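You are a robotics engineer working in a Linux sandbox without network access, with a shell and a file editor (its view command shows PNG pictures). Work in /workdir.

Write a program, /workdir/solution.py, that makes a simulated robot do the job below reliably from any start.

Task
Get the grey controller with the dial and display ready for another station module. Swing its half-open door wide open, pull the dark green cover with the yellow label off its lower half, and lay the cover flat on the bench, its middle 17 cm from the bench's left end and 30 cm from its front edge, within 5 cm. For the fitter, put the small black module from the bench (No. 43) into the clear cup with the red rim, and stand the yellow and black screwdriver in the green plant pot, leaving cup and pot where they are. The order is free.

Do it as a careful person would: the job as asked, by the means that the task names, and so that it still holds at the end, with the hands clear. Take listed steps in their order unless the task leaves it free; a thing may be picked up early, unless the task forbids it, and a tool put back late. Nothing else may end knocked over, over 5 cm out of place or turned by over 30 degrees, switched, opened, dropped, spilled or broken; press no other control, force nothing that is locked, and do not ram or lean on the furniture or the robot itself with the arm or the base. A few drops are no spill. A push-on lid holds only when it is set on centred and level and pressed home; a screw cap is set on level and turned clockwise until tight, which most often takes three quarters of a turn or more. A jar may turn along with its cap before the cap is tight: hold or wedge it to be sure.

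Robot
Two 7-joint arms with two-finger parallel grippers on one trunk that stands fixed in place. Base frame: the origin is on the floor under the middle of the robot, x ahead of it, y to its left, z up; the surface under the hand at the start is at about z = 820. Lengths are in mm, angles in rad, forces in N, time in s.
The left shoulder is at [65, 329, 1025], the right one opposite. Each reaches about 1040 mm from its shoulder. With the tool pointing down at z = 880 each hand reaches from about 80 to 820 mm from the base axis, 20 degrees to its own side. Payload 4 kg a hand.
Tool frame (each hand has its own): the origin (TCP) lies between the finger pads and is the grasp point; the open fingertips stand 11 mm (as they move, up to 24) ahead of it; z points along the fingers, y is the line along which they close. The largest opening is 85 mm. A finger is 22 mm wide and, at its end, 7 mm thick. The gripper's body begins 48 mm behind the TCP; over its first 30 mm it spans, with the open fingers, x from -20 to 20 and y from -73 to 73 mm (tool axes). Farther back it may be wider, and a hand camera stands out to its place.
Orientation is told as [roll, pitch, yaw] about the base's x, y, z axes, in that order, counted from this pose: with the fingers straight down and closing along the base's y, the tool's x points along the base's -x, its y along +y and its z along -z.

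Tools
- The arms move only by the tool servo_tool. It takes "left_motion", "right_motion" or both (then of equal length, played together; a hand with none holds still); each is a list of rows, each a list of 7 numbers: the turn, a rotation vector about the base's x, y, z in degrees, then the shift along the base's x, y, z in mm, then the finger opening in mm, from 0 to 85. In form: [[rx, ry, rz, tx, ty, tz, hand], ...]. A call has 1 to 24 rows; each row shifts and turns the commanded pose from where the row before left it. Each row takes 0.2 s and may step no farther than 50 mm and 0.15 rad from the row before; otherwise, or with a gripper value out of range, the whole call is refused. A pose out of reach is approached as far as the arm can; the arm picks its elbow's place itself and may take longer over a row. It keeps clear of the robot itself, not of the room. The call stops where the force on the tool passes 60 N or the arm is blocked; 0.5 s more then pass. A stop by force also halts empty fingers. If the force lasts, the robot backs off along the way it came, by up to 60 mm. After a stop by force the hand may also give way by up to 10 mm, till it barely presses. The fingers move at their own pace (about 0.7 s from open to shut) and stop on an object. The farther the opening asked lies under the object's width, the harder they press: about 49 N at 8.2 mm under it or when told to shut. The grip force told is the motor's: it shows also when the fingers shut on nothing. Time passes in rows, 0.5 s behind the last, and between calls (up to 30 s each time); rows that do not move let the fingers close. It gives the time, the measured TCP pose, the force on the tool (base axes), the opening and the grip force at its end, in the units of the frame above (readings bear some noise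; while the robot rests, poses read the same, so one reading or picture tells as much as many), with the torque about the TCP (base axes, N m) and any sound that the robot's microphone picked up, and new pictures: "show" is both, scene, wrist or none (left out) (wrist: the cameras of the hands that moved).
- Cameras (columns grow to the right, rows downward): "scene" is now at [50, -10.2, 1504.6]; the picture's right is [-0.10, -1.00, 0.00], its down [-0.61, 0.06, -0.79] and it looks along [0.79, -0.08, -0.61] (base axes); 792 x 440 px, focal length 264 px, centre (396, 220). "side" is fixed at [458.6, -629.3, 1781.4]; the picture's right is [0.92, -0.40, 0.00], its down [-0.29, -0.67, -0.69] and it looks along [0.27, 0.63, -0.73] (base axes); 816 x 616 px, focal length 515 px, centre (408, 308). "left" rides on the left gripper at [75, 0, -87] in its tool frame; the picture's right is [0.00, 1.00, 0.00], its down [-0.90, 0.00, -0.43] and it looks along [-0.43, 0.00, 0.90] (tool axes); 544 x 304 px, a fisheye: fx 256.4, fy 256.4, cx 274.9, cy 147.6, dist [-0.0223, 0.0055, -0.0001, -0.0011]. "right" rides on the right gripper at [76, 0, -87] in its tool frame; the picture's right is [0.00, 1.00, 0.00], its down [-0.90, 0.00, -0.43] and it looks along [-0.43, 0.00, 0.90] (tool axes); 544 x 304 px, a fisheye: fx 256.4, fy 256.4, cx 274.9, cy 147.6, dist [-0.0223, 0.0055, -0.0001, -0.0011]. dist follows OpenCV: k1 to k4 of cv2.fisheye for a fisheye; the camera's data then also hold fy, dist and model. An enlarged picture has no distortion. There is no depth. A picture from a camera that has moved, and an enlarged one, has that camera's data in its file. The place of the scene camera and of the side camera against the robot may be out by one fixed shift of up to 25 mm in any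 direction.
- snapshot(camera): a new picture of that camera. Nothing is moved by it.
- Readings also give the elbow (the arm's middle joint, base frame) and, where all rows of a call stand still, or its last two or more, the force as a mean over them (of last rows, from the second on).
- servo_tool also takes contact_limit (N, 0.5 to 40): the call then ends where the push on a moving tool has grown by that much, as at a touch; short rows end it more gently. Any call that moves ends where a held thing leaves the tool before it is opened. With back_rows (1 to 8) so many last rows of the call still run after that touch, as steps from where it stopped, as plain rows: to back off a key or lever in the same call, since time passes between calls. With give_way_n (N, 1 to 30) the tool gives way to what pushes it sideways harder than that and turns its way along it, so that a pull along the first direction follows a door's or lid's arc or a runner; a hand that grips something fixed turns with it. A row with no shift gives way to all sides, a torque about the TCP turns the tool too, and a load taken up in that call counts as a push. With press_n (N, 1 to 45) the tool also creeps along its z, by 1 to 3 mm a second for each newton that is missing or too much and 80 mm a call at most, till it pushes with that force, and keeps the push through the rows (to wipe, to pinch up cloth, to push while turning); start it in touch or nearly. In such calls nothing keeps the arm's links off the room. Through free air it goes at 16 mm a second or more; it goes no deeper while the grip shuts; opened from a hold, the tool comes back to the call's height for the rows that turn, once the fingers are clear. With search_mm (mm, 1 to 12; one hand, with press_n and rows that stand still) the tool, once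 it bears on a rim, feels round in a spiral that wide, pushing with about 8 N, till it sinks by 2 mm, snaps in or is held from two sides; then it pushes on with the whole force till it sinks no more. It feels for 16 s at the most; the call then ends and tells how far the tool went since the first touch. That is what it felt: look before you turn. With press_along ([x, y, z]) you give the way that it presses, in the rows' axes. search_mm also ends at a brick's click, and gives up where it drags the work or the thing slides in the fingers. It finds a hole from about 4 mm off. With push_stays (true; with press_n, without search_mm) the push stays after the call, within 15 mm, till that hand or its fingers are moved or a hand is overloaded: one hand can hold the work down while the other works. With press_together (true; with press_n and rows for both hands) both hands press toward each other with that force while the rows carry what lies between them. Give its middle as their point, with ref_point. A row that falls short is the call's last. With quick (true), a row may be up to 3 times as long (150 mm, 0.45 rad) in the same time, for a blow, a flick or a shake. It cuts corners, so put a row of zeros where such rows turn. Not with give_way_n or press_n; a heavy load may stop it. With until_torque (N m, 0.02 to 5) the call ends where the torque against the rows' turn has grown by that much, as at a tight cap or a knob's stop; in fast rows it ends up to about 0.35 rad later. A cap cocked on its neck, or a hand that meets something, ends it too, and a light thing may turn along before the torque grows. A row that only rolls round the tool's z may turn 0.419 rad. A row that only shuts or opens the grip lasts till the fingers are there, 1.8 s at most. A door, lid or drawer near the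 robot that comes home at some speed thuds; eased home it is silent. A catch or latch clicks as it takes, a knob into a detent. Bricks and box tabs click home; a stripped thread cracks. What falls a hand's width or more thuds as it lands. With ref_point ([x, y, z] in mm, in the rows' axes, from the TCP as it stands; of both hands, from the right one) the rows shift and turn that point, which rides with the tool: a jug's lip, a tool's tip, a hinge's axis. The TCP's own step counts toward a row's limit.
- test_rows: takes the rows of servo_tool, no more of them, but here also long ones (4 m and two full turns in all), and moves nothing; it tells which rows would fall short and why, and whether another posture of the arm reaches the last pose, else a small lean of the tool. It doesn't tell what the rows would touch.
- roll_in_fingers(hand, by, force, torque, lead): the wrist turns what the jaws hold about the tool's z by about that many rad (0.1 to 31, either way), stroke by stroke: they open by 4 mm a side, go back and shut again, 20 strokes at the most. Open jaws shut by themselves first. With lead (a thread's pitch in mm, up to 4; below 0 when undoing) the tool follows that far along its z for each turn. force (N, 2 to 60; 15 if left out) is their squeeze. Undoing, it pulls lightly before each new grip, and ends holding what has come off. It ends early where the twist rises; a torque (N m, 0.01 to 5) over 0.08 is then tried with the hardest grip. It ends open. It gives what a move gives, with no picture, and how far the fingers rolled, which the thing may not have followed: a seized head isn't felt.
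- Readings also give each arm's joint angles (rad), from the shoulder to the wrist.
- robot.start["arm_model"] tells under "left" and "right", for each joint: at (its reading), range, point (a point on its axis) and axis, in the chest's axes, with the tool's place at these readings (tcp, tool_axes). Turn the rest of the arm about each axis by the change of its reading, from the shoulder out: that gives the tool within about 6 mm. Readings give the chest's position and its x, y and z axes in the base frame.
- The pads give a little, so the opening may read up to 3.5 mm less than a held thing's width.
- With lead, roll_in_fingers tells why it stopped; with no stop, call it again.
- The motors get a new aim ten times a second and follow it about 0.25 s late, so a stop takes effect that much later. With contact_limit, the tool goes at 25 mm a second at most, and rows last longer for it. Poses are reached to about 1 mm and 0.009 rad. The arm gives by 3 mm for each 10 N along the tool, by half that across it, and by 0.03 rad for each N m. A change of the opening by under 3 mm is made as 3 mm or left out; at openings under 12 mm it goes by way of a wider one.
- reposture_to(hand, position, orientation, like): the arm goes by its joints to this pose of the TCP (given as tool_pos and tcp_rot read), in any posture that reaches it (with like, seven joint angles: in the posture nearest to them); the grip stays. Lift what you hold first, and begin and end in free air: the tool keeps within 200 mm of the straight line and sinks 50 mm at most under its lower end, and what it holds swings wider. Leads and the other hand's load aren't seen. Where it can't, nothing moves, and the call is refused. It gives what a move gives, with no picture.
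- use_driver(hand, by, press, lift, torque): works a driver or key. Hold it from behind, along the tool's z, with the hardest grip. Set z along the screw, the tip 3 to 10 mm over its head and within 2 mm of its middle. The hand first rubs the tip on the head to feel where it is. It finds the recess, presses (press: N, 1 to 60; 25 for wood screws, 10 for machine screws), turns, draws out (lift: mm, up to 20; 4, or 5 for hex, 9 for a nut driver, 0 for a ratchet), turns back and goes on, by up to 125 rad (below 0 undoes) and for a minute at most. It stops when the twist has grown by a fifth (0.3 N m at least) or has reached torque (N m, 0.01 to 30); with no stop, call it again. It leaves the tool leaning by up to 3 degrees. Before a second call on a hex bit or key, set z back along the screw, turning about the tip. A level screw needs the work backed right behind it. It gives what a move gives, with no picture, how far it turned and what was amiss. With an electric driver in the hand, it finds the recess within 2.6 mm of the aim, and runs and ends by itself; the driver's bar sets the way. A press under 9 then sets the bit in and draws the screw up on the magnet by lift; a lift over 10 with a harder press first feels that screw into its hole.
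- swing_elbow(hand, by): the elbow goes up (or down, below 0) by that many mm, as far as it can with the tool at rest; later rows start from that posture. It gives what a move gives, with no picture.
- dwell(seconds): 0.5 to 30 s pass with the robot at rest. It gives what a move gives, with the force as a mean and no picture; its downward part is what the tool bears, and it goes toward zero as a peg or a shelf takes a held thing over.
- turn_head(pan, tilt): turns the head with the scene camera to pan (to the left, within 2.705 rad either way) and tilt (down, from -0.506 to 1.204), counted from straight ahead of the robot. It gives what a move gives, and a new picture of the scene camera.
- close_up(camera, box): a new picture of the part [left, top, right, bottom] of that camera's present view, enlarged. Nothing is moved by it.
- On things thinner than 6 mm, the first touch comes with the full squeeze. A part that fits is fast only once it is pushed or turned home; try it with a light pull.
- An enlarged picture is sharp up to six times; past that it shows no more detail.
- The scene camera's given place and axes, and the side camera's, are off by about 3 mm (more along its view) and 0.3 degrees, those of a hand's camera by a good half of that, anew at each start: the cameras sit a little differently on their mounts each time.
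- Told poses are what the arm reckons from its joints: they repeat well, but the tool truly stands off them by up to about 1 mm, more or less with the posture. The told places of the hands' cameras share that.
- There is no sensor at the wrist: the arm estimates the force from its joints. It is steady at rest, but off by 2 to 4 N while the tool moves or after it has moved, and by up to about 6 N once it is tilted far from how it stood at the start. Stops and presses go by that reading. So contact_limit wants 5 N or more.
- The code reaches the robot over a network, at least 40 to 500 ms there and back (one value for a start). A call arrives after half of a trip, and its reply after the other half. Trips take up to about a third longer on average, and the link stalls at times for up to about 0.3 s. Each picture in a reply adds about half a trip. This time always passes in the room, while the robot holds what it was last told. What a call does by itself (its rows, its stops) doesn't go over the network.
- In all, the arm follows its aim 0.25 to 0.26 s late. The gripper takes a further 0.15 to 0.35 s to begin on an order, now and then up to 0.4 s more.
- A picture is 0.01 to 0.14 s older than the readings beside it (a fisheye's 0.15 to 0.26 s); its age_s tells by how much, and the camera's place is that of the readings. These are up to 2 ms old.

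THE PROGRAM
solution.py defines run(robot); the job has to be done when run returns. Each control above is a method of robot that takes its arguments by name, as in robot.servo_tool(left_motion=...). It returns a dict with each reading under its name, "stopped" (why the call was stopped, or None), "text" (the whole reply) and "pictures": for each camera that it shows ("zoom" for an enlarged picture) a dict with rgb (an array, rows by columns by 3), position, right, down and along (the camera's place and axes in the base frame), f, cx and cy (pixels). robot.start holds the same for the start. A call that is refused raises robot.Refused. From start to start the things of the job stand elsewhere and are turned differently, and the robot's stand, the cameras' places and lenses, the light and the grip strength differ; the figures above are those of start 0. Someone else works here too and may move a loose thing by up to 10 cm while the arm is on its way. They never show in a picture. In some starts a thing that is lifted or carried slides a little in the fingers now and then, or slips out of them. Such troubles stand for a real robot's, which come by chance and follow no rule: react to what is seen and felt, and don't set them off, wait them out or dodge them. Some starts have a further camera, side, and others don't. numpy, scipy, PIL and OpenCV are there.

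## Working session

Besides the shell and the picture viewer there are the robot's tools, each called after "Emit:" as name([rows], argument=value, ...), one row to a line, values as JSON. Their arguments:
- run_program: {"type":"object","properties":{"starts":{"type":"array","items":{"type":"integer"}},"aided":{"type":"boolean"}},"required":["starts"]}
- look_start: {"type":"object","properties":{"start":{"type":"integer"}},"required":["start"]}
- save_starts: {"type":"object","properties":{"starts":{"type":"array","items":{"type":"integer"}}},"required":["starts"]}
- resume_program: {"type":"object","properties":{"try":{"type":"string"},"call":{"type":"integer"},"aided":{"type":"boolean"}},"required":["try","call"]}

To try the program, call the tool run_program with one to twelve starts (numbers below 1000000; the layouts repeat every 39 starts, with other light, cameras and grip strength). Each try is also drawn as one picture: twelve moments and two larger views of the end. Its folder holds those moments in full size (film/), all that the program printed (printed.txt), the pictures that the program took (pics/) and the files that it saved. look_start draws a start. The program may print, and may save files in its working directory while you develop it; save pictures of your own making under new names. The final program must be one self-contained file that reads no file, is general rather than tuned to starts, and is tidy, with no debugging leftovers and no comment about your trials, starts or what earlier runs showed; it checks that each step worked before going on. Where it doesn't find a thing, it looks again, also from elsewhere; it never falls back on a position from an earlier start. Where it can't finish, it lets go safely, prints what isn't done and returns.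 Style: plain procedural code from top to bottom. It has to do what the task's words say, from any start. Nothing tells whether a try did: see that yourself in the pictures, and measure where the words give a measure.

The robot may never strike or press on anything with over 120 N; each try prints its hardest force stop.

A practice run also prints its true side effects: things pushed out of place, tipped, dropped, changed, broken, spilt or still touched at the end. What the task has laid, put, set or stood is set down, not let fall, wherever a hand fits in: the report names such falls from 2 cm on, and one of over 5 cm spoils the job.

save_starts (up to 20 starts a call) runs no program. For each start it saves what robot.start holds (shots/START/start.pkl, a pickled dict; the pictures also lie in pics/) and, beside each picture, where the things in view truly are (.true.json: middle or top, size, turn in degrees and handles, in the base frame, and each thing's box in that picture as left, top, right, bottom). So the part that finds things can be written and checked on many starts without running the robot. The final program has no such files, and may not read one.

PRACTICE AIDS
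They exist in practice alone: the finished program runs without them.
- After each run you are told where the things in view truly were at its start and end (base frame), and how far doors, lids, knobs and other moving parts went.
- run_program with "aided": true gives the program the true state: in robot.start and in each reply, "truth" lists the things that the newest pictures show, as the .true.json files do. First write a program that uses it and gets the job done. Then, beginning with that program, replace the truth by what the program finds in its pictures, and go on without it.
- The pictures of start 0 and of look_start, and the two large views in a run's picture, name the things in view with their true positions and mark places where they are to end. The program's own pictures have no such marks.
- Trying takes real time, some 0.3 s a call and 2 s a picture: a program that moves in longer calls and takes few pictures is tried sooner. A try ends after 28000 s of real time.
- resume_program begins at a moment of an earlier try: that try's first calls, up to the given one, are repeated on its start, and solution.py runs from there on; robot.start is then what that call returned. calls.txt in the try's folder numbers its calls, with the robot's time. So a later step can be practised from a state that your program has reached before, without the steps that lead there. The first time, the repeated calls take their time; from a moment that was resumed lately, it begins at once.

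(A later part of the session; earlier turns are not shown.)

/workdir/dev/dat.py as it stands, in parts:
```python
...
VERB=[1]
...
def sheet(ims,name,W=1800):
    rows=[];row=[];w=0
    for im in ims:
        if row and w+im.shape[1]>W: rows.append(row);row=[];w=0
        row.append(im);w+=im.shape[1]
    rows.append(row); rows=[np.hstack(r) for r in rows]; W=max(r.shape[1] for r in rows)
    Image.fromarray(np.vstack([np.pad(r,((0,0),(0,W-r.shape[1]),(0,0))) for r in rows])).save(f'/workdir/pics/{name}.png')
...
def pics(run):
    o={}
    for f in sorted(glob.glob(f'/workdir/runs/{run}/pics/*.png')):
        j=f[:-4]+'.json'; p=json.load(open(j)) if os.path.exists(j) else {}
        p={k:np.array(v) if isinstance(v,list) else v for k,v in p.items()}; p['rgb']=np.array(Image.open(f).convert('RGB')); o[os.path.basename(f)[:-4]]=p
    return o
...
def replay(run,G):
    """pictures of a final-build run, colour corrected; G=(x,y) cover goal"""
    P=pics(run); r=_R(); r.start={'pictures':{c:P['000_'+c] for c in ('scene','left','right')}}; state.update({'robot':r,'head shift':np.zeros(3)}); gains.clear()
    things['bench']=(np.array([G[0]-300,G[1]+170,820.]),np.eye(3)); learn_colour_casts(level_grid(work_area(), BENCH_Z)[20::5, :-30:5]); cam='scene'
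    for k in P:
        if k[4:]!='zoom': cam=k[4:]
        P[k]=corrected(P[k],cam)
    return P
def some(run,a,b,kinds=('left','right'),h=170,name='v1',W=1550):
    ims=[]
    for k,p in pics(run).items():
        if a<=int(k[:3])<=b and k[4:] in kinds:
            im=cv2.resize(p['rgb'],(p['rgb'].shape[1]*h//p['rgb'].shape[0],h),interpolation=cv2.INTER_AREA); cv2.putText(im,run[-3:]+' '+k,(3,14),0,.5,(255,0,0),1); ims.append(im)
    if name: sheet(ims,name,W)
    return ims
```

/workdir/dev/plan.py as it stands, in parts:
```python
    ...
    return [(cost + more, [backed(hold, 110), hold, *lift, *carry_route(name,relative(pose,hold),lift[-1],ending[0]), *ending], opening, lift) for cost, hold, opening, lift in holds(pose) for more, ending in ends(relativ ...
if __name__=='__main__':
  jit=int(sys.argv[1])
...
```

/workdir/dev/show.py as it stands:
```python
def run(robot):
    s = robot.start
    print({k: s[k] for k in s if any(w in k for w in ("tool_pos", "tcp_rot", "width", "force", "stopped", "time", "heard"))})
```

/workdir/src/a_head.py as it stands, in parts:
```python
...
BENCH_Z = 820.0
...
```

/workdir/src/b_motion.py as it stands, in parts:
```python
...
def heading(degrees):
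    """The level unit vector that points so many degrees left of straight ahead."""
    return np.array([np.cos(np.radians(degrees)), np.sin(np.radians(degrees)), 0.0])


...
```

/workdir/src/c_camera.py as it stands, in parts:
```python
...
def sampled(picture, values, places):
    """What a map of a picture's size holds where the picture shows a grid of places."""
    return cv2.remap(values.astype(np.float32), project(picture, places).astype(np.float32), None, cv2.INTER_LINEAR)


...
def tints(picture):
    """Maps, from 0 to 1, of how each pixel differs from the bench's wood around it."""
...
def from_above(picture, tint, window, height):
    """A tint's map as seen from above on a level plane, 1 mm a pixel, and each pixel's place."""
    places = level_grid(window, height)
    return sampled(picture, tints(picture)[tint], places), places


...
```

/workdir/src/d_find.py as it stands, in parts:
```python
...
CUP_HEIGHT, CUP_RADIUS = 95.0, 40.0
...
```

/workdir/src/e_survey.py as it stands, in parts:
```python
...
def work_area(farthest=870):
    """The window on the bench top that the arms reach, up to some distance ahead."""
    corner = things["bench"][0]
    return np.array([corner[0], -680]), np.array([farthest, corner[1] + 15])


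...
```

```bash
cd /workdir; cat src/c_camera.py; cat build.sh; cat dev/log2.py
```

```text
# ---------------------------------------------------------------- cameras

def project(picture, points):
    """The columns and rows at which a picture shows points."""
    offsets = points - picture["position"]
    across = np.stack([offsets @ picture["right"], offsets @ picture["down"]], -1)
    depth = (offsets @ picture["along"])[..., None]
    if picture.get("model") == "fisheye":
        radius = np.linalg.norm(across, axis=-1, keepdims=True) + 1e-9
        angle = np.arctan2(radius, depth)
        scale = angle * np.polyval([*picture["dist"][::-1], 1], angle ** 2) / radius
    else:
        scale = 1 / np.maximum(depth, 1)
    return [picture["cx"] - 0.5, picture["cy"] - 0.5] + picture["f"] * scale * across


def sampled(picture, values, places):
    """What a map of a picture's size holds where the picture shows a grid of places."""
    return cv2.remap(values.astype(np.float32), project(picture, places).astype(np.float32), None, cv2.INTER_LINEAR)


def sight_line(picture, pixel):
    """The direction in which a picture without distortion looks at a pixel."""
    return unit(picture["f"] * picture["along"] + (pixel[0] + 0.5 - picture["cx"]) * picture["right"]
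                + (pixel[1] + 0.5 - picture["cy"]) * picture["down"])


def learn_colour_casts(places):
    """Notes for each camera the gains that give wood its usual hue, from places on the bench."""
    for camera in ("scene", *HANDS):
        picture = state["robot"].start["pictures"][camera]
        colours = sampled(picture, picture["rgb"], places)
        brightest = colours.max(2)
        wood = colours[(brightest > 0.6 * np.percentile(brightest, 97)) & (brightest < 248)]
        if len(wood) > 50:
            gains[camera] = WOOD / WOOD[1] / np.median(wood / (wood[:, 1:2] + 0.1), 0)


def corrected(picture, camera):
    """A picture without its camera's colour cast and, for the head, with the camera's true place."""
    return dict(picture, rgb=(picture["rgb"] * gains.get(camera, 1.0)).astype(np.float32),
                position=picture["position"] + state["head shift"] * (camera == "scene"))


def look(camera):
    return corrected(call("snapshot", camera=camera)["pictures"][camera], camera)


def face(point):
    """Turns the head to a point and gives its picture."""
    way = point - state["robot"].start["pictures"]["scene"]["position"] * UP
    tilt = min(np.arctan2(-way[2], np.hypot(*way[:2])), 1.2)
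    reply = call("turn_head", pan=float(np.arctan2(way[1], way[0])), tilt=float(tilt))
    return corrected(reply["pictures"]["scene"], "scene")


def enlarge(camera, picture, points):
    """A close-up that shows these points, given the camera's present picture."""
    size = np.array(picture["rgb"].shape[1::-1])
    pixels = project(picture, points)
    low = np.clip(pixels.min(0), 0, size - 30)
    high = np.clip(pixels.max(0), low + 30, size)
    reply = call("close_up", camera=camera, box=[*map(int, low), *map(int, high)])
    return corrected(reply["pictures"]["zoom"], camera)


def ramp(values, none, full):
    return np.clip((values - none) / (full - none), 0, 1)


def tints(picture):
    """Maps, from 0 to 1, of how each pixel differs from the bench's wood around it."""
    if "tints" not in picture:
        rgb = cv2.GaussianBlur(picture["rgb"].astype(np.float32), (0, 0), 0.6) + 10
        red, green, blue = cv2.split(rgb)
        chroma = np.log(np.dstack([red / green, green / blue]))
        woody = (np.abs(chroma + np.diff(np.log(WOOD + 10))) < [0.16, 0.13]).all(2) & (green > 70)
        usual = np.median(rgb[woody], 0) if woody.any() else WOOD
        woody = (np.abs(chroma + np.diff(np.log(usual))) < [0.06, 0.09]).all(2) & (green > 0.45 * usual[1])
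        weighted = np.dstack([rgb, np.ones_like(red)]) * woody[..., None]
        nearby = cv2.blur(cv2.blur(weighted, (61, 61)), (61, 61)) + 0.02 * np.append(usual, 1)
        wood = nearby[..., :3] / nearby[..., 3:]
        against = np.log(rgb / wood)
        brightness = red / wood[..., 0]
        fully_warm = np.maximum(wood[..., 0] - wood[..., 2], 0.3 * (wood[..., 0] - red))  # glare pales the wood
        warmth = ramp((red - blue) / fully_warm, 0.4, 0.7)
        greenness = ramp(np.log(green / np.maximum(red, blue)), 0.15, 0.35)
        picture["tints"] = {
            "light": (red / np.percentile(red, 90)) ** 2,
            "warm": warmth,
            "bare": (np.abs(against) < 0.3).all(2) & ((warmth > 0.5) | (brightness > 0.95)),
            "dark": ramp(brightness, 0.78, 0.58) * (1 - warmth) * (1 - greenness) * ramp(blue / red, 1.6, 1.3),
            "green": greenness,
            "yellow": ramp(against[..., 1] - against[..., 2], 0.1, 0.25) * (red > 0.9 * green) * (brightness > 0.4),
            "glare": (green > 245) & (against[..., 1] > 0.15),
            "red": ramp(against @ [1, -1.54, 0.54], 0.03, 0.15),
        }
    return picture["tints"]


def from_above(picture, tint, window, height):
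    """A tint's map as seen from above on a level plane, 1 mm a pixel, and each pixel's place."""
    places = level_grid(window, height)
    return sampled(picture, tints(picture)[tint], places), places


def patches(mask, least=1):
    """The rows and columns of each connected patch of a mask, the largest first."""
    found = ndimage.value_indices(ndimage.label(mask)[0], ignore_value=0).values()
    return sorted((patch for patch in found if len(patch[0]) >= least), key=lambda patch: -len(patch[0]))


def tidied(mask, gap, thinnest):
    """A mask with its small gaps closed and its thin parts removed."""
    mask = mask.astype(np.uint8)
    for step, size in ((cv2.MORPH_CLOSE, gap), (cv2.MORPH_OPEN, thinnest)):
        mask = cv2.morphologyEx(mask, step, cv2.getStructuringElement(cv2.MORPH_ELLIPSE, (size, size)))
    return mask


def footprint(places):
    """The middle, length, width and bearing of the least level rectangle round some places."""
    middle, sides, angle = cv2.minAreaRect(places[:, :2].astype(np.float32))
    return np.array([*middle, places[0, 2]]), max(sides), min(sides), angle + 90 * (sides[1] > sides[0])


def covered(picture, sums, pieces):
    """The total of a map, given summed along its rows, inside the outline of one convex piece
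    or of several joined ones; and that area."""
    pixels = project(picture, np.array(pieces, ndmin=3)).astype(np.float32)
    height = float(np.ptp(pixels[..., 1]))
    rows = pixels[..., 1].min() + height * np.linspace(0.005, 0.995, 100)
    sides = []
    for piece in pixels:
        corners = cv2.convexHull(piece)[:, 0]
        top = corners[:, 1].argmin()
        corners = np.vstack([corners[top:], corners[:top + 1]])
        bottom = corners[:, 1].argmax()
        for side in (corners[:bottom + 1], corners[bottom:][::-1]):
            sides.append(np.interp(rows, side[:, 1], side[:, 0], np.nan, np.nan))
    ends = np.array([np.fmax.reduce(sides), np.fmin.reduce(sides)])
    values = ndimage.map_coordinates(sums, [[rows, rows], np.clip(ends - 0.5, 0, sums.shape[1] - 1)], order=1)
    return height * np.mean(values[0] - values[1]), height * np.mean(ends[0] - ends[1])


def share_of(picture, tint, points):
    """The mean of a tint inside the outline of some points."""
    total, area = covered(picture, np.cumsum(tints(picture)[tint], 1, dtype=float), points)
    return total / area


def fit_outline(picture, parts, pose_of, guesses, steps):
    """Fits a thing's parts, each given as (points, map of what speaks for it), to a picture.

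    Gives the pose, the total that its parts cover and each part's mean.
    """
    summed = [(points, np.cumsum(weights, 1, dtype=float)) for points, weights in parts]

    def shares(values):
        return np.array([covered(picture, sums, placed(points, pose_of(values))) for points, sums in summed])

    def misfit(values):
        return -shares(values)[:, 0].sum()

    first = np.array(max(guesses, key=lambda values: np.divide(*shares(values).T).sum()), float)
    options = {"initial_simplex": np.vstack([first, first + np.diag(steps)]), "xatol": 0.1, "fatol": np.inf}
    best = optimize.minimize(misfit, first, method="Nelder-Mead", options=options).x
    totals, areas = shares(best).T
    return pose_of(best), totals.sum(), totals / areas
#!/bin/bash
cd /workdir
if [ "$1" = final ]; then cat src/*.py | grep -v '^ *note(' > solution.py; else cat src/*.py dev/log2.py $2 > solution.py; fi
python3 -m py_compile solution.py && wc -l solution.py


# ---- dev logging
import time as _time
np.set_printoptions(precision=2,suppress=True,linewidth=200,legacy='1.25')
_call=call; _T={}; _N={'cup':'catch cup','pot':'plastic plant pot','module':'station module','screwdriver':'flat screwdriver','cover':'terminal cover'}
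def call(name,**a):
    try: r=_call(name,**a)
    except Exception as e:
        state['n']=state.get('n',0)+1; print('  !!',name,e); raise
    state['n']=state.get('n',0)+1
    for t in r.get('truth') or []:
        if t['name'] in _N.values() and t['centre'][1]>-440 and not (t['name']=='station module' and t['centre'][2]>1200) or t['name'] in('plastic plant pot','flat screwdriver','controller door'):
            o=_T.get(t['name']); _T[t['name']]=t
            if o is None or np.abs(np.subtract(o['centre'],t['centre'])).max()>2: print('  T',t['name'],t['centre'],t.get('yaw'),t.get('tilt'),t.get('now',''))
    h=a.get('hand') or ('left' if 'left_motion' in a else 'right' if 'right_motion' in a else None)
    if h: print(f"  [{state['n']}] {r['time_s']} {name[:5]} {h[0]} p{r[h+'_tool_pos']} w{r[h+'_width']} g{r[h+'_finger_force']} F{r[h+'_ft_force']}",('dq %.2f'%np.abs(np.array(a['like'])-r[h+'_joint angles']).max()) if 'like' in a else '',r['stopped'] or '',[l for l in r['text'].split('\n') if not l.startswith(('left_','right_','chest','head','time','left joints','right joints','stopped'))] or '')
    if h and holding(h):
        for k in ('module','screwdriver','cover'):
            t=_T.get(_N[k])
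            if t and k not in room and np.linalg.norm(tool_pose(h)[0]-t['centre'])<90: print('  INHAND',k,((t['centre']-tool_pose(h)[0])@tool_pose(h)[1]).round())
    if not h: print(f"  [{state['n']}] {name} {a.get('camera','')}")
    return r
def note(*a): print('  .',*a)
_remember=remember
def remember(name,pose):
    _remember(name,pose); t=_T.get(_N[name]); c=placed({'cup':[0,0,47.5],'pot':[0,0,60],'module':[0,0,0],'screwdriver':[0,0,59],'cover':[0,0,6]}[name],pose)
    print('  SEEN',name,c.round(1),'' if t is None else f"ERR {(c-t['centre']).round(1)}")
def _wrap(f):
    def g():
        print('==',f.__name__); r=f(); print('==',f.__name__,'->',r,round(_time.process_time())); return r
    return g
STEPS={k:(*map(_wrap,v[:2]),*v[2:]) for k,v in STEPS.items()}
_gb=get_bearings
def get_bearings():
    r=_gb(); print('== bearings',r,'goal',things['bench'] and cover_goal()[0],'mount',things['mount'] and things['mount'][0],'shift',state['head shift'],state.get('door angle')); return r
_run=run
def run(robot):
    try: _run(robot)
    except Exception: import traceback; print(traceback.format_exc())
    print(" "*3000)
import pickle as _pk
def _dump(f):
    def g(p,*a,**k):
        r=f(p,*a,**k); state['dn']=state.get('dn',0)+1
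        _pk.dump(dict(p={x:v for x,v in p.items() if x!='tints'},a=a,k=k,r=r,T=dict(_T),things=dict(things)),open(f"{f.__name__}_{state['n']:03}_{state['dn']:03}.pkl",'wb')); return r
    return g
for _n in 'find_bench find_cover find_laid_cover find_door find_cup find_pot find_screwdriver guess_modules find_module'.split(): globals()[_n]=_dump(globals()[_n])
```

```bash
cd /workdir; cat > dev/show2.py <<'E'
def run(robot):
    s = robot.start
    print({k: s[k] for k in s if not k.startswith("left") and any(w in k for w in ("tool_pos", "tcp_rot", "width", "force", "stopped", "time", "heard"))})
    robot.close_up(camera="scene", box=[326, 150, 466, 260])
    robot.snapshot(camera="right")
    robot.dwell(seconds=2)
    robot.close_up(camera="scene", box=[326, 150, 466, 260])
    robot.snapshot(camera="right")
E
cp dev/show2.py solution.py
```

```text
(no output)
```

Emit:
resume_program(try="026_start219", call=83, aided=true)

```text
start 219: the program ran to its end; ended at 199 s after 5 calls; force stops 0; side effects: flat screwdriver is still touched; picture: runs/027_start219/film.png
truly, at the start (base frame, mm): controller door middle [775.0, 199.0, 1277.0], turned to 80.0 degrees (shut 0.0, open 165.0); terminal cover middle [924.0, 20.0, 1224.0], turned -90.0 degrees; bench top top [615.0, -430.0, 820.0], turned -90.0 degrees; station module middle [663.0, 125.0, 837.0], turned -82.0 degrees; catch cup middle [706.0, -40.0, 868.0], turned 34.0 degrees; flat screwdriver middle [411.0, 39.0, 835.0], turned -76.0 degrees; plastic plant pot middle [513.0, -437.0, 880.0], turned -155.0 degrees; door latch middle [653.0, 184.0, 1258.0], turned to 0.0 degrees (shut 90.0, open 0.0); sponge middle [380.0, -550.0, 836.0]; block battery middle [666.0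, -199.0, 828.0], turned -70.0 degrees
truly, at the end (base frame, mm): controller door middle [887.0, 356.0, 1277.0], turned to 159.2 degrees (shut 0.0, open 165.0); terminal cover middle [924.0, 20.0, 1224.0], turned -90.0 degrees; bench top top [615.0, -430.0, 820.0], turned -90.0 degrees; station module middle [711.0, -35.0, 841.0], turned 123.0 degrees; catch cup middle [711.0, -34.0, 868.0], turned 34.0 degrees; flat screwdriver middle [566.0, -411.0, 970.0], turned -149.0 degrees; plastic plant pot middle [513.0, -437.0, 880.0], turned -155.0 degrees; catch cup middle [705.0, -560.0, 868.0], turned -90.0 degrees; sponge middle [380.0, -550.0, 836.0]; block battery middle [666.0, -199.0, 828.0], turned -70.0 degrees; catch cup middle [695.0, -660.0, 868.0], turned -90.0 degrees; pipe offcut middle [550.0, -710.0, 828.0], turned -60.0 degrees; station one bleed lever middle [906.0, -458.0, 1106.0], turned to 0.0 degrees (shut 0.0, open 90.0); sprinkler cap with the green nozzle middle [710.0, -765.0, 911.0], turned -90.0 degrees; sprinkler riser with the green nozzle middle [710.0, -765.0, 882.0], slid to -0.0 (shut 0.0, open 45.0); station one diaphragm stem middle [914.0, -480.0, 1125.0], slid to -0.0 (shut 0.0, open 6.0)
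truly, parts that move: controller door turns from 0 (shut) to 165 (open) degrees: 80 at the start, 80 to 159.2 on the way, 159.2 at the end; door latch turns from 90 (shut) to 0 (open) degrees: 0 at the start, 0 to 0 on the way, 0 at the end; drip timer door turns from 0 (shut) to 115 (open) degrees: 0 at the start, 0 to 0 on the way, 0 at the end; station one bleed lever turns from 0 (shut) to 90 (open) degrees: 0 at the start, 0 to 0 on the way, 0 at the end; controller dial turns from 0 (shut) to 315 (open) degrees: 0 at the start, 0 to 0 on the way, 0 at the end; controller start button slides from 0 (shut) to 2 (open) mm: -0 at the start, -0 to -0 on the way, -0 at the end; receiver antenna turns from 0 (shut) to 90 (open) degrees: 0 at the start, 0 to 0 on the way, 0 at the end; rain sensor test pin slides from 0 (shut) to 4 (open) mm: -0 at the start, -0 to -0 on the way, -0 at the end
{'stopped': None, 'time_s': 194.8, 'right_tool_pos': [558.1, -415.9, 972.7], 'right_tcp_rot': [0.005, 1.187, -2.614], 'right_ft_force': [-0.1, -1.4, -2.5], 'right_width': 25.9, 'right_finger_force': 45.1}
```

```bash
cd /workdir; cp dev/final_v3.py solution.py; cd dev; python3 -W ignore -c "
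from dat import *
ims=some('027_start219',1,99,('zoom','right'),380,None)[:2]
P=pics('026_start219'); im=P['102_scene']['rgb'][90:260,300:520]; ims.append(cv2.resize(im,(im.shape[1]*380//im.shape[0],380),interpolation=cv2.INTER_CUBIC))
im=P['103_zoom']['rgb'];h,w=im.shape[:2]; im=im[:h//3,int(w*.35):int(w*.65)]; ims.append(cv2.resize(im,(im.shape[1]*380//im.shape[0],380),interpolation=cv2.INTER_CUBIC))
sheet(ims,'v1',1300)
"
```

```text
(no output)
```

View /workdir/pics/v1.png

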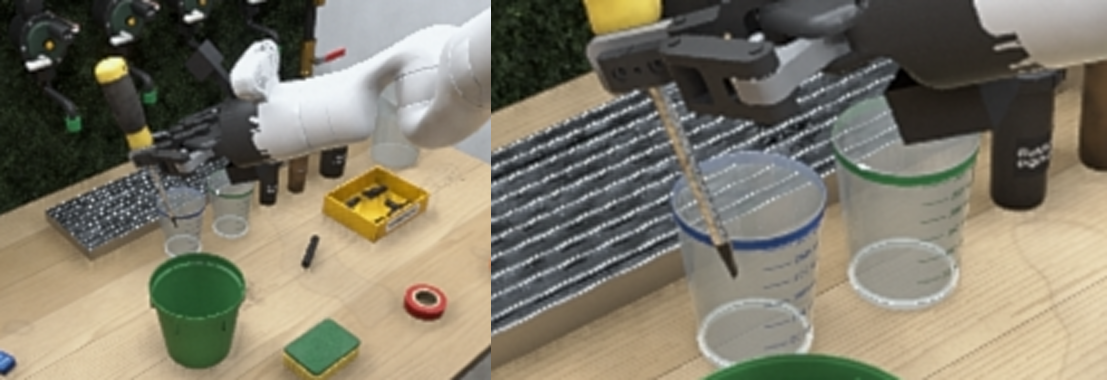

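```bash
cd /workdir; cp dev/show.py solution.py
```

```text
(no output)
```

Emit:
resume_program(try="026_start219", call=76)

```text
start 219: the program ran to its end; ended at 176 s after 0 calls; force stops 0; side effects: flat screwdriver is still touched; picture: runs/028_start219/film.png
truly, at the start (base frame, mm): controller door middle [775.0, 199.0, 1277.0], turned to 80.0 degrees (shut 0.0, open 165.0); terminal cover middle [924.0, 20.0, 1224.0], turned -90.0 degrees; bench top top [615.0, -430.0, 820.0], turned -90.0 degrees; station module middle [663.0, 125.0, 837.0], turned -82.0 degrees; catch cup middle [706.0, -40.0, 868.0], turned 34.0 degrees; flat screwdriver middle [411.0, 39.0, 835.0], turned -76.0 degrees; plastic plant pot middle [513.0, -437.0, 880.0], turned -155.0 degrees; door latch middle [653.0, 184.0, 1258.0], turned to 0.0 degrees (shut 90.0, open 0.0); sponge middle [380.0, -550.0, 836.0]; block battery middle [666.0, -199.0, 828.0], turned -70.0 degrees
truly, at the end (base frame, mm): controller door middle [887.0, 356.0, 1277.0], turned to 159.2 degrees (shut 0.0, open 165.0); terminal cover middle [924.0, 20.0, 1224.0], turned -90.0 degrees; bench top top [615.0, -430.0, 820.0], turned -90.0 degrees; station module middle [711.0, -35.0, 841.0], turned 123.0 degrees; catch cup middle [711.0, -34.0, 868.0], turned 34.0 degrees; flat screwdriver middle [397.0, 100.0, 836.0], turned -76.0 degrees; plastic plant pot middle [513.0, -437.0, 880.0], turned -155.0 degrees; block battery middle [666.0, -199.0, 828.0], turned -70.0 degrees
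truly, parts that move: controller door turns from 0 (shut) to 165 (open) degrees: 80 at the start, 80 to 159.2 on the way, 159.2 at the end; door latch turns from 90 (shut) to 0 (open) degrees: 0 at the start, 0 to 0 on the way, 0 at the end; drip timer door turns from 0 (shut) to 115 (open) degrees: 0 at the start, 0 to 0 on the way, 0 at the end; station one bleed lever turns from 0 (shut) to 90 (open) degrees: 0 at the start, 0 to 0 on the way, 0 at the end; controller dial turns from 0 (shut) to 315 (open) degrees: 0 at the start, 0 to 0 on the way, 0 at the end; controller start button slides from 0 (shut) to 2 (open) mm: -0 at the start, -0 to -0 on the way, -0 at the end; receiver antenna turns from 0 (shut) to 90 (open) degrees: 0 at the start, 0 to 0 on the way, 0 at the end; rain sensor test pin slides from 0 (shut) to 4 (open) mm: -0 at the start, -0 to -0 on the way, -0 at the end
{'stopped': None, 'time_s': 176.4, 'left_tool_pos': [213.1, 786.2, 1142.6], 'left_tcp_rot': [0.002, 0.138, -1.892], 'left_ft_force': [-0.3, 0.1, -0.5], 'left_mean force': [-0.23, -0.01, -0.49], 'left_width': 0.0, 'left_finger_force': 33.6, 'right_tool_pos': [397.7, 98.0, 845.8], 'right_tcp_rot': [0.0, 0.0, -1.33], 'right_ft_force': [0.8, 1.1, 0.6], 'right_mean force': [0.3, 1.13, 0.12], 'right_width': 25.9, 'right_finger_force': 44.8}
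```

```bash
cd /workdir; cp dev/final_v3.py solution.py
```

```text
(no output)
```

```bash
cd /workdir; grep -h -B1 'INHAND screwdriver' runs/01[0-8]_*/printed.txt | grep -o ' w[0-9.]* ' | sort | uniq -c | sort -k2 | awk '{printf "%s×%s ",$2,$1}'; echo; cd dev; python3 -W ignore -c "
from dat import *
ims=[]
for s in (206,208,210,212,214,216,217,220,222,225):
    P=pics(f'026_start{s}'); k=[k for k in P if k.endswith('zoom')][-1]; im=P[k]['rgb']; h,w=im.shape[:2]; im=im[int(h*.08):int(h*.8),int(w*.05):int(w*.85)]
    im=cv2.resize(im,(im.shape[1]*270//im.shape[0],270),interpolation=cv2.INTER_AREA); cv2.putText(im,str(s),(3,14),0,.5,(255,0,0),1); ims.append(im)
    print(s,' '.join(k for k in P if k[4:] in('left','right') and k[:3]!='000'))
sheet(ims,'v1',1700)
"
```

```text
w29.5×2 w29.6×5 w30.0×9 w31.6×5 w31.9×3 w32.0×6 w32.4×5 w32.5×2 w32.7×5 w32.8×7 w32.9×2 w33.1×4 w33.2×27 w33.3×20 w33.5×21 w33.6×32 w33.7×13 w33.9×10 w34.0×4 
206 021_right 056_left 066_left 089_left 108_left 140_right
208 023_right 061_right 071_right 092_right 123_left
210 017_right 055_right 066_right 089_right 121_right
212 019_right 052_left 062_left 085_right 118_left
214 021_right 056_right 060_right 071_right 094_right 097_right 127_right
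216 018_right 056_right 067_right 089_right 108_right 138_right
217 019_right 056_right 066_right 087_right 119_right
220 018_right 058_left 069_left 093_right 123_left
222 021_right 060_right 068_right 092_right 125_left
225 023_right 062_right 084_right 093_right 115_right 148_left
```

View /workdir/pics/v1.png

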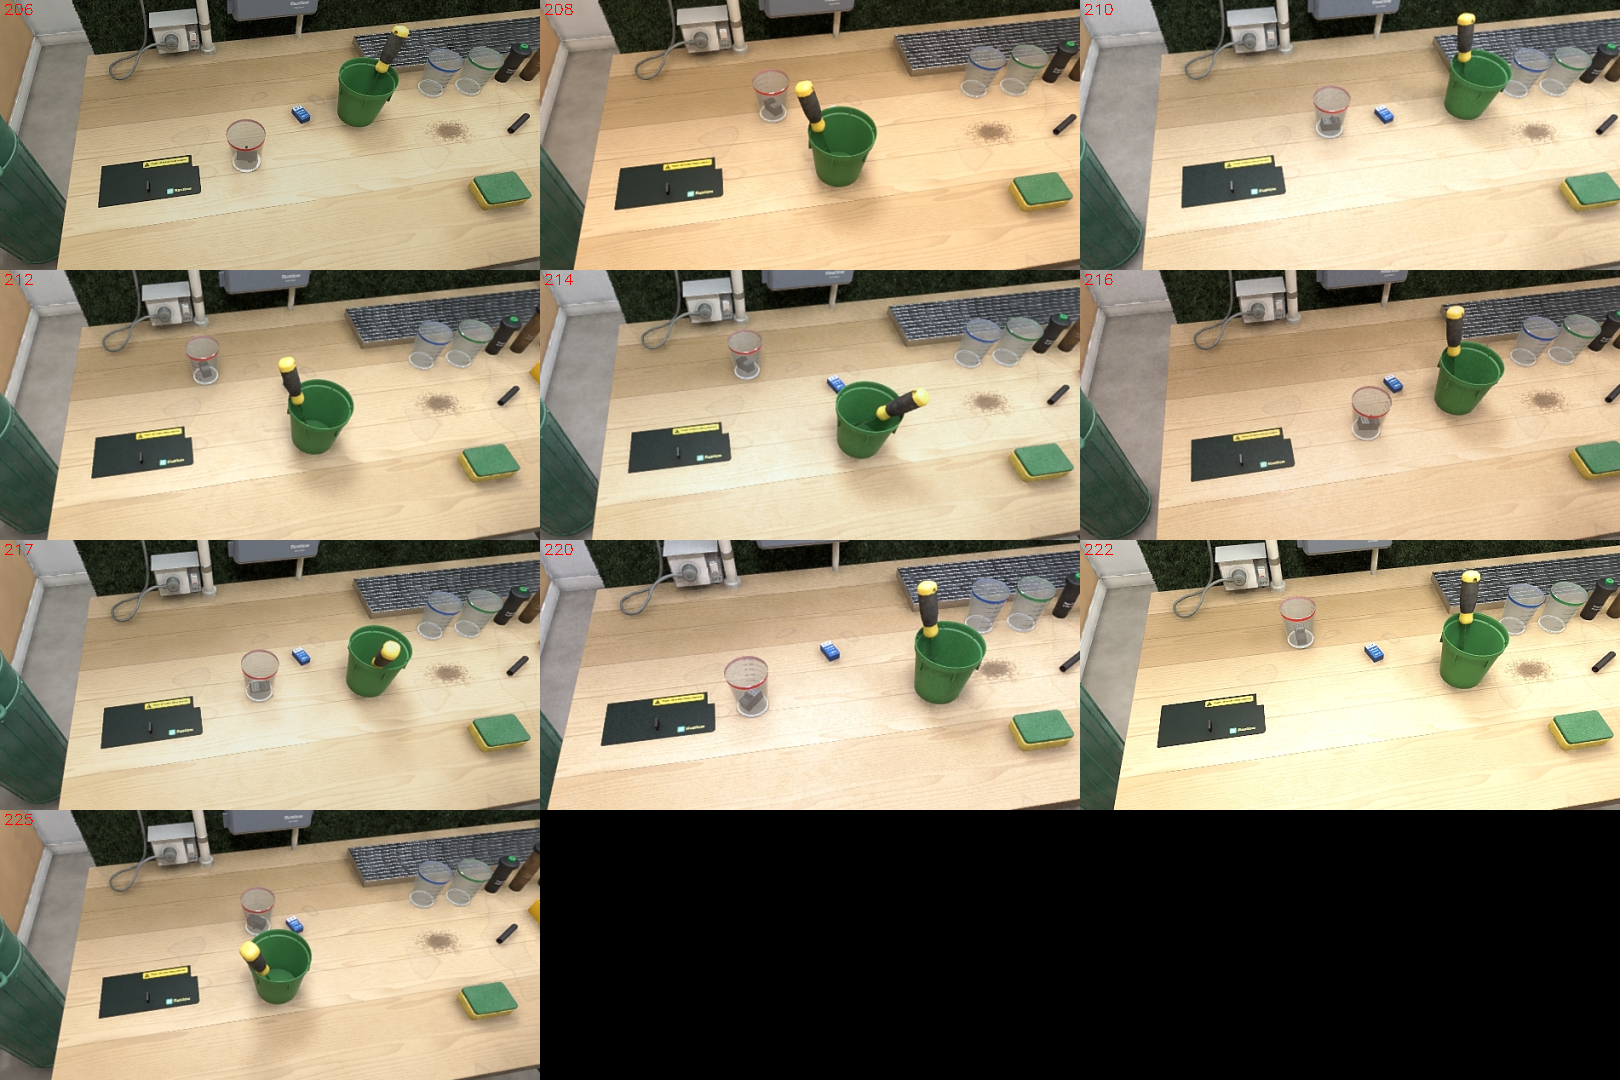

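```bash
cd /workdir
cd dev; cat > tc.py <<'E'
from dat import *
import re
VERB[0]=0
def cupmatch(picture, window):
    red, places = from_above(picture, "red", window, BENCH_Z + CUP_HEIGHT - 3)
    off_rim = np.hypot(*np.mgrid[-52:53, -52:53]) - (CUP_RADIUS - 0.7)
    rim, beside = np.exp(-(off_rim / 1.8) ** 2), np.exp(-((np.abs(off_rim) - 9) / 2) ** 2)
    match = cv2.filter2D(red, -1, rim / rim.sum() - beside / beside.sum(), borderType=cv2.BORDER_CONSTANT)
    best = np.unravel_index(match.argmax(), match.shape)
    ring=np.array([[r*heading(a) for a in range(0,360,5)] for r in np.arange(37,42.1,1)])+places[best]
    v=sampled(picture,tints(picture)['red'],ring).max(0)
    return round(float(match[best]),2), places[best][:2], round(float((v>0.25).mean()),2)
if __name__=='__main__':
    P=replay('026_start223',(490,119))
    for k in P:
        if k[4:]=='zoom' and P[k]['rgb'].shape[1]>700 and k in '049_zoom 050_zoom 068_zoom 080_zoom 114_zoom 141_zoom 167_zoom 169_zoom 182_zoom 200_zoom 216_zoom 233_zoom 263_zoom'.split() or k in ('066_right','237_left','242_left','248_right'):
            print(k,cupmatch(P[k],work_area()))
E
OMP_NUM_THREADS=1 python3 -W ignore tc.py; grep -h -B1 'INHAND screwdriver' ../runs/01[0-8]_*/printed.txt | grep -E ' w(29|30)\.' | head -20 | cut -c1-90
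```

```text
049_zoom (0.75, array([622., -74.]), 0.88)
050_zoom (0.06, array([561., -24.]), 0.07)
066_right (0.17, array([647., -84.]), 0.47)
068_zoom (0.7, array([622., -74.]), 0.86)
080_zoom (0.74, array([622., -75.]), 0.86)
114_zoom (0.75, array([622., -75.]), 0.88)
141_zoom (0.24, array([441., -70.]), 0.42)
167_zoom (0.23, array([439., -72.]), 0.4)
169_zoom (0.23, array([440., -72.]), 0.4)
182_zoom (0.22, array([439., -72.]), 0.36)
200_zoom (0.32, array([440., -65.]), 0.47)
216_zoom (0.34, array([441., -58.]), 0.49)
233_zoom (0.11, array([ 246., -639.]), 0.24)
237_left (0.1, array([290., -39.]), 0.43)
242_left (0.12, array([335., 172.]), 0.29)
248_right (0.16, array([ 222., -113.]), 0.33)
263_zoom (0.11, array([ 246., -639.]), 0.24)
  [126] 299.7 servo r p[403.0, -91.5, 881.3] w29.6 g39.7 F[-2.5, -4.4, -3.2]   
  [127] 303.9 servo r p[449.5, -145.4, 1123.5] w29.6 g39.4 F[-0.8, -0.5, -0.5]   
  [144] 342.3 servo r p[446.7, 9.5, 880.1] w30.0 g38.4 F[1.0, -0.3, -0.4]   
  [145] 348.1 servo r p[531.9, -197.8, 1125.6] w30.0 g39.0 F[-0.4, 1.7, -2.6]   
  [146] 350.7 servo r p[564.2, -278.8, 1125.0] w29.6 g38.0 F[-0.7, 1.7, -0.7]   
  [149] 354.5 servo r p[564.8, -277.5, 1026.4] w29.6 g38.6 F[-0.1, 0.8, -0.6]   
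  [150] 357.8 servo r p[564.9, -277.1, 987.5] w29.6 g37.6 F[-0.6, 1.9, 2.9]  stopped in ro
  [169] 399.5 servo r p[414.9, -193.6, 882.1] w30.0 g40.4 F[-0.9, -0.3, -0.9]   
  [170] 405.5 servo r p[504.3, -323.3, 1128.7] w29.5 g40.0 F[-1.9, -0.2, -1.5]   
  [171] 406.7 servo r p[509.4, -331.7, 1129.0] w29.5 g39.5 F[0.4, 0.0, 1.0]   
  [151] 369.6 servo r p[394.2, 18.3, 880.9] w30.0 g40.0 F[-2.2, -0.8, -0.7]   
  [168] 409.6 servo r p[434.0, -164.6, 883.0] w30.0 g39.1 F[-1.4, -1.3, -1.3]   
  [169] 415.4 servo r p[419.1, -239.1, 1123.9] w30.0 g39.1 F[-0.1, -0.3, 2.3]   
  [170] 420.7 servo r p[395.0, -355.5, 1123.9] w30.0 g40.4 F[-0.5, 0.5, 2.6]   
  [173] 424.6 servo r p[394.9, -353.7, 1025.8] w30.0 g40.1 F[-2.4, -0.8, 3.4]   
  [174] 428.0 servo r p[393.8, -352.8, 983.6] w30.0 g39.8 F[-1.2, -1.1, 4.1]  stopped in r
```

```bash
cd /workdir; python3 - <<'E'
import glob,re,collections
d=collections.defaultdict(list)
for f in sorted(glob.glob('runs/0[12]*/printed.txt')):
    last='';prev=''
    L=open(f).read().split('\n')
    for i,l in enumerate(L):
        m=re.match(r'\s+\[\d+\] (snapshot|close_up|turn_head) ?(\w*)',l)
        if m: last=m.group(1)+m.group(2)
        m=re.match(r'\s+\. cup ([\d.]+)',l)
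        if m:
            surv=any(x.strip().startswith('. pot') for x in L[i+1:i+4])
            d[(last.replace('left','hand').replace('right','hand'),surv)].append((round(float(m.group(1)),2),f[5:16]))
for k,v in d.items():
    v.sort(); print(k,len(v),v[:14],v[len(v)//2])
E
```

```text
('close_upscene', True) 560 [(0.22, '017_start34'), (0.22, '017_start37'), (0.22, '017_start37'), (0.23, '017_start34'), (0.23, '017_start34'), (0.23, '017_start34'), (0.23, '017_start34'), (0.23, '017_start34'), (0.23, '017_start34'), (0.23, '017_start34'), (0.23, '017_start34'), (0.59, '018_start6/'), (0.59, '018_start6/'), (0.6, '012_start12')] (0.73, '018_start37')
('snapshothand', False) 42 [(0.08, '012_start16'), (0.08, '017_start34'), (0.11, '017_start34'), (0.12, '012_start12'), (0.12, '013_start26'), (0.13, '010_start7/'), (0.13, '010_start8/'), (0.14, '011_start7/'), (0.15, '013_start21'), (0.15, '013_start23'), (0.15, '017_start34'), (0.17, '010_start0/'), (0.17, '012_start13'), (0.19, '011_start1/')] (0.21, '011_start3/')
('close_upscene', False) 19 [(0.24, '017_start34'), (0.25, '017_start34'), (0.27, '017_start34'), (0.64, '018_start6/'), (0.71, '010_start7/'), (0.71, '010_start8/'), (0.71, '011_start7/'), (0.71, '012_start20'), (0.74, '013_start23'), (0.75, '012_start13'), (0.75, '013_start26'), (0.75, '018_start38'), (0.77, '010_start0/'), (0.77, '011_start1/')] (0.75, '012_start13')
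```

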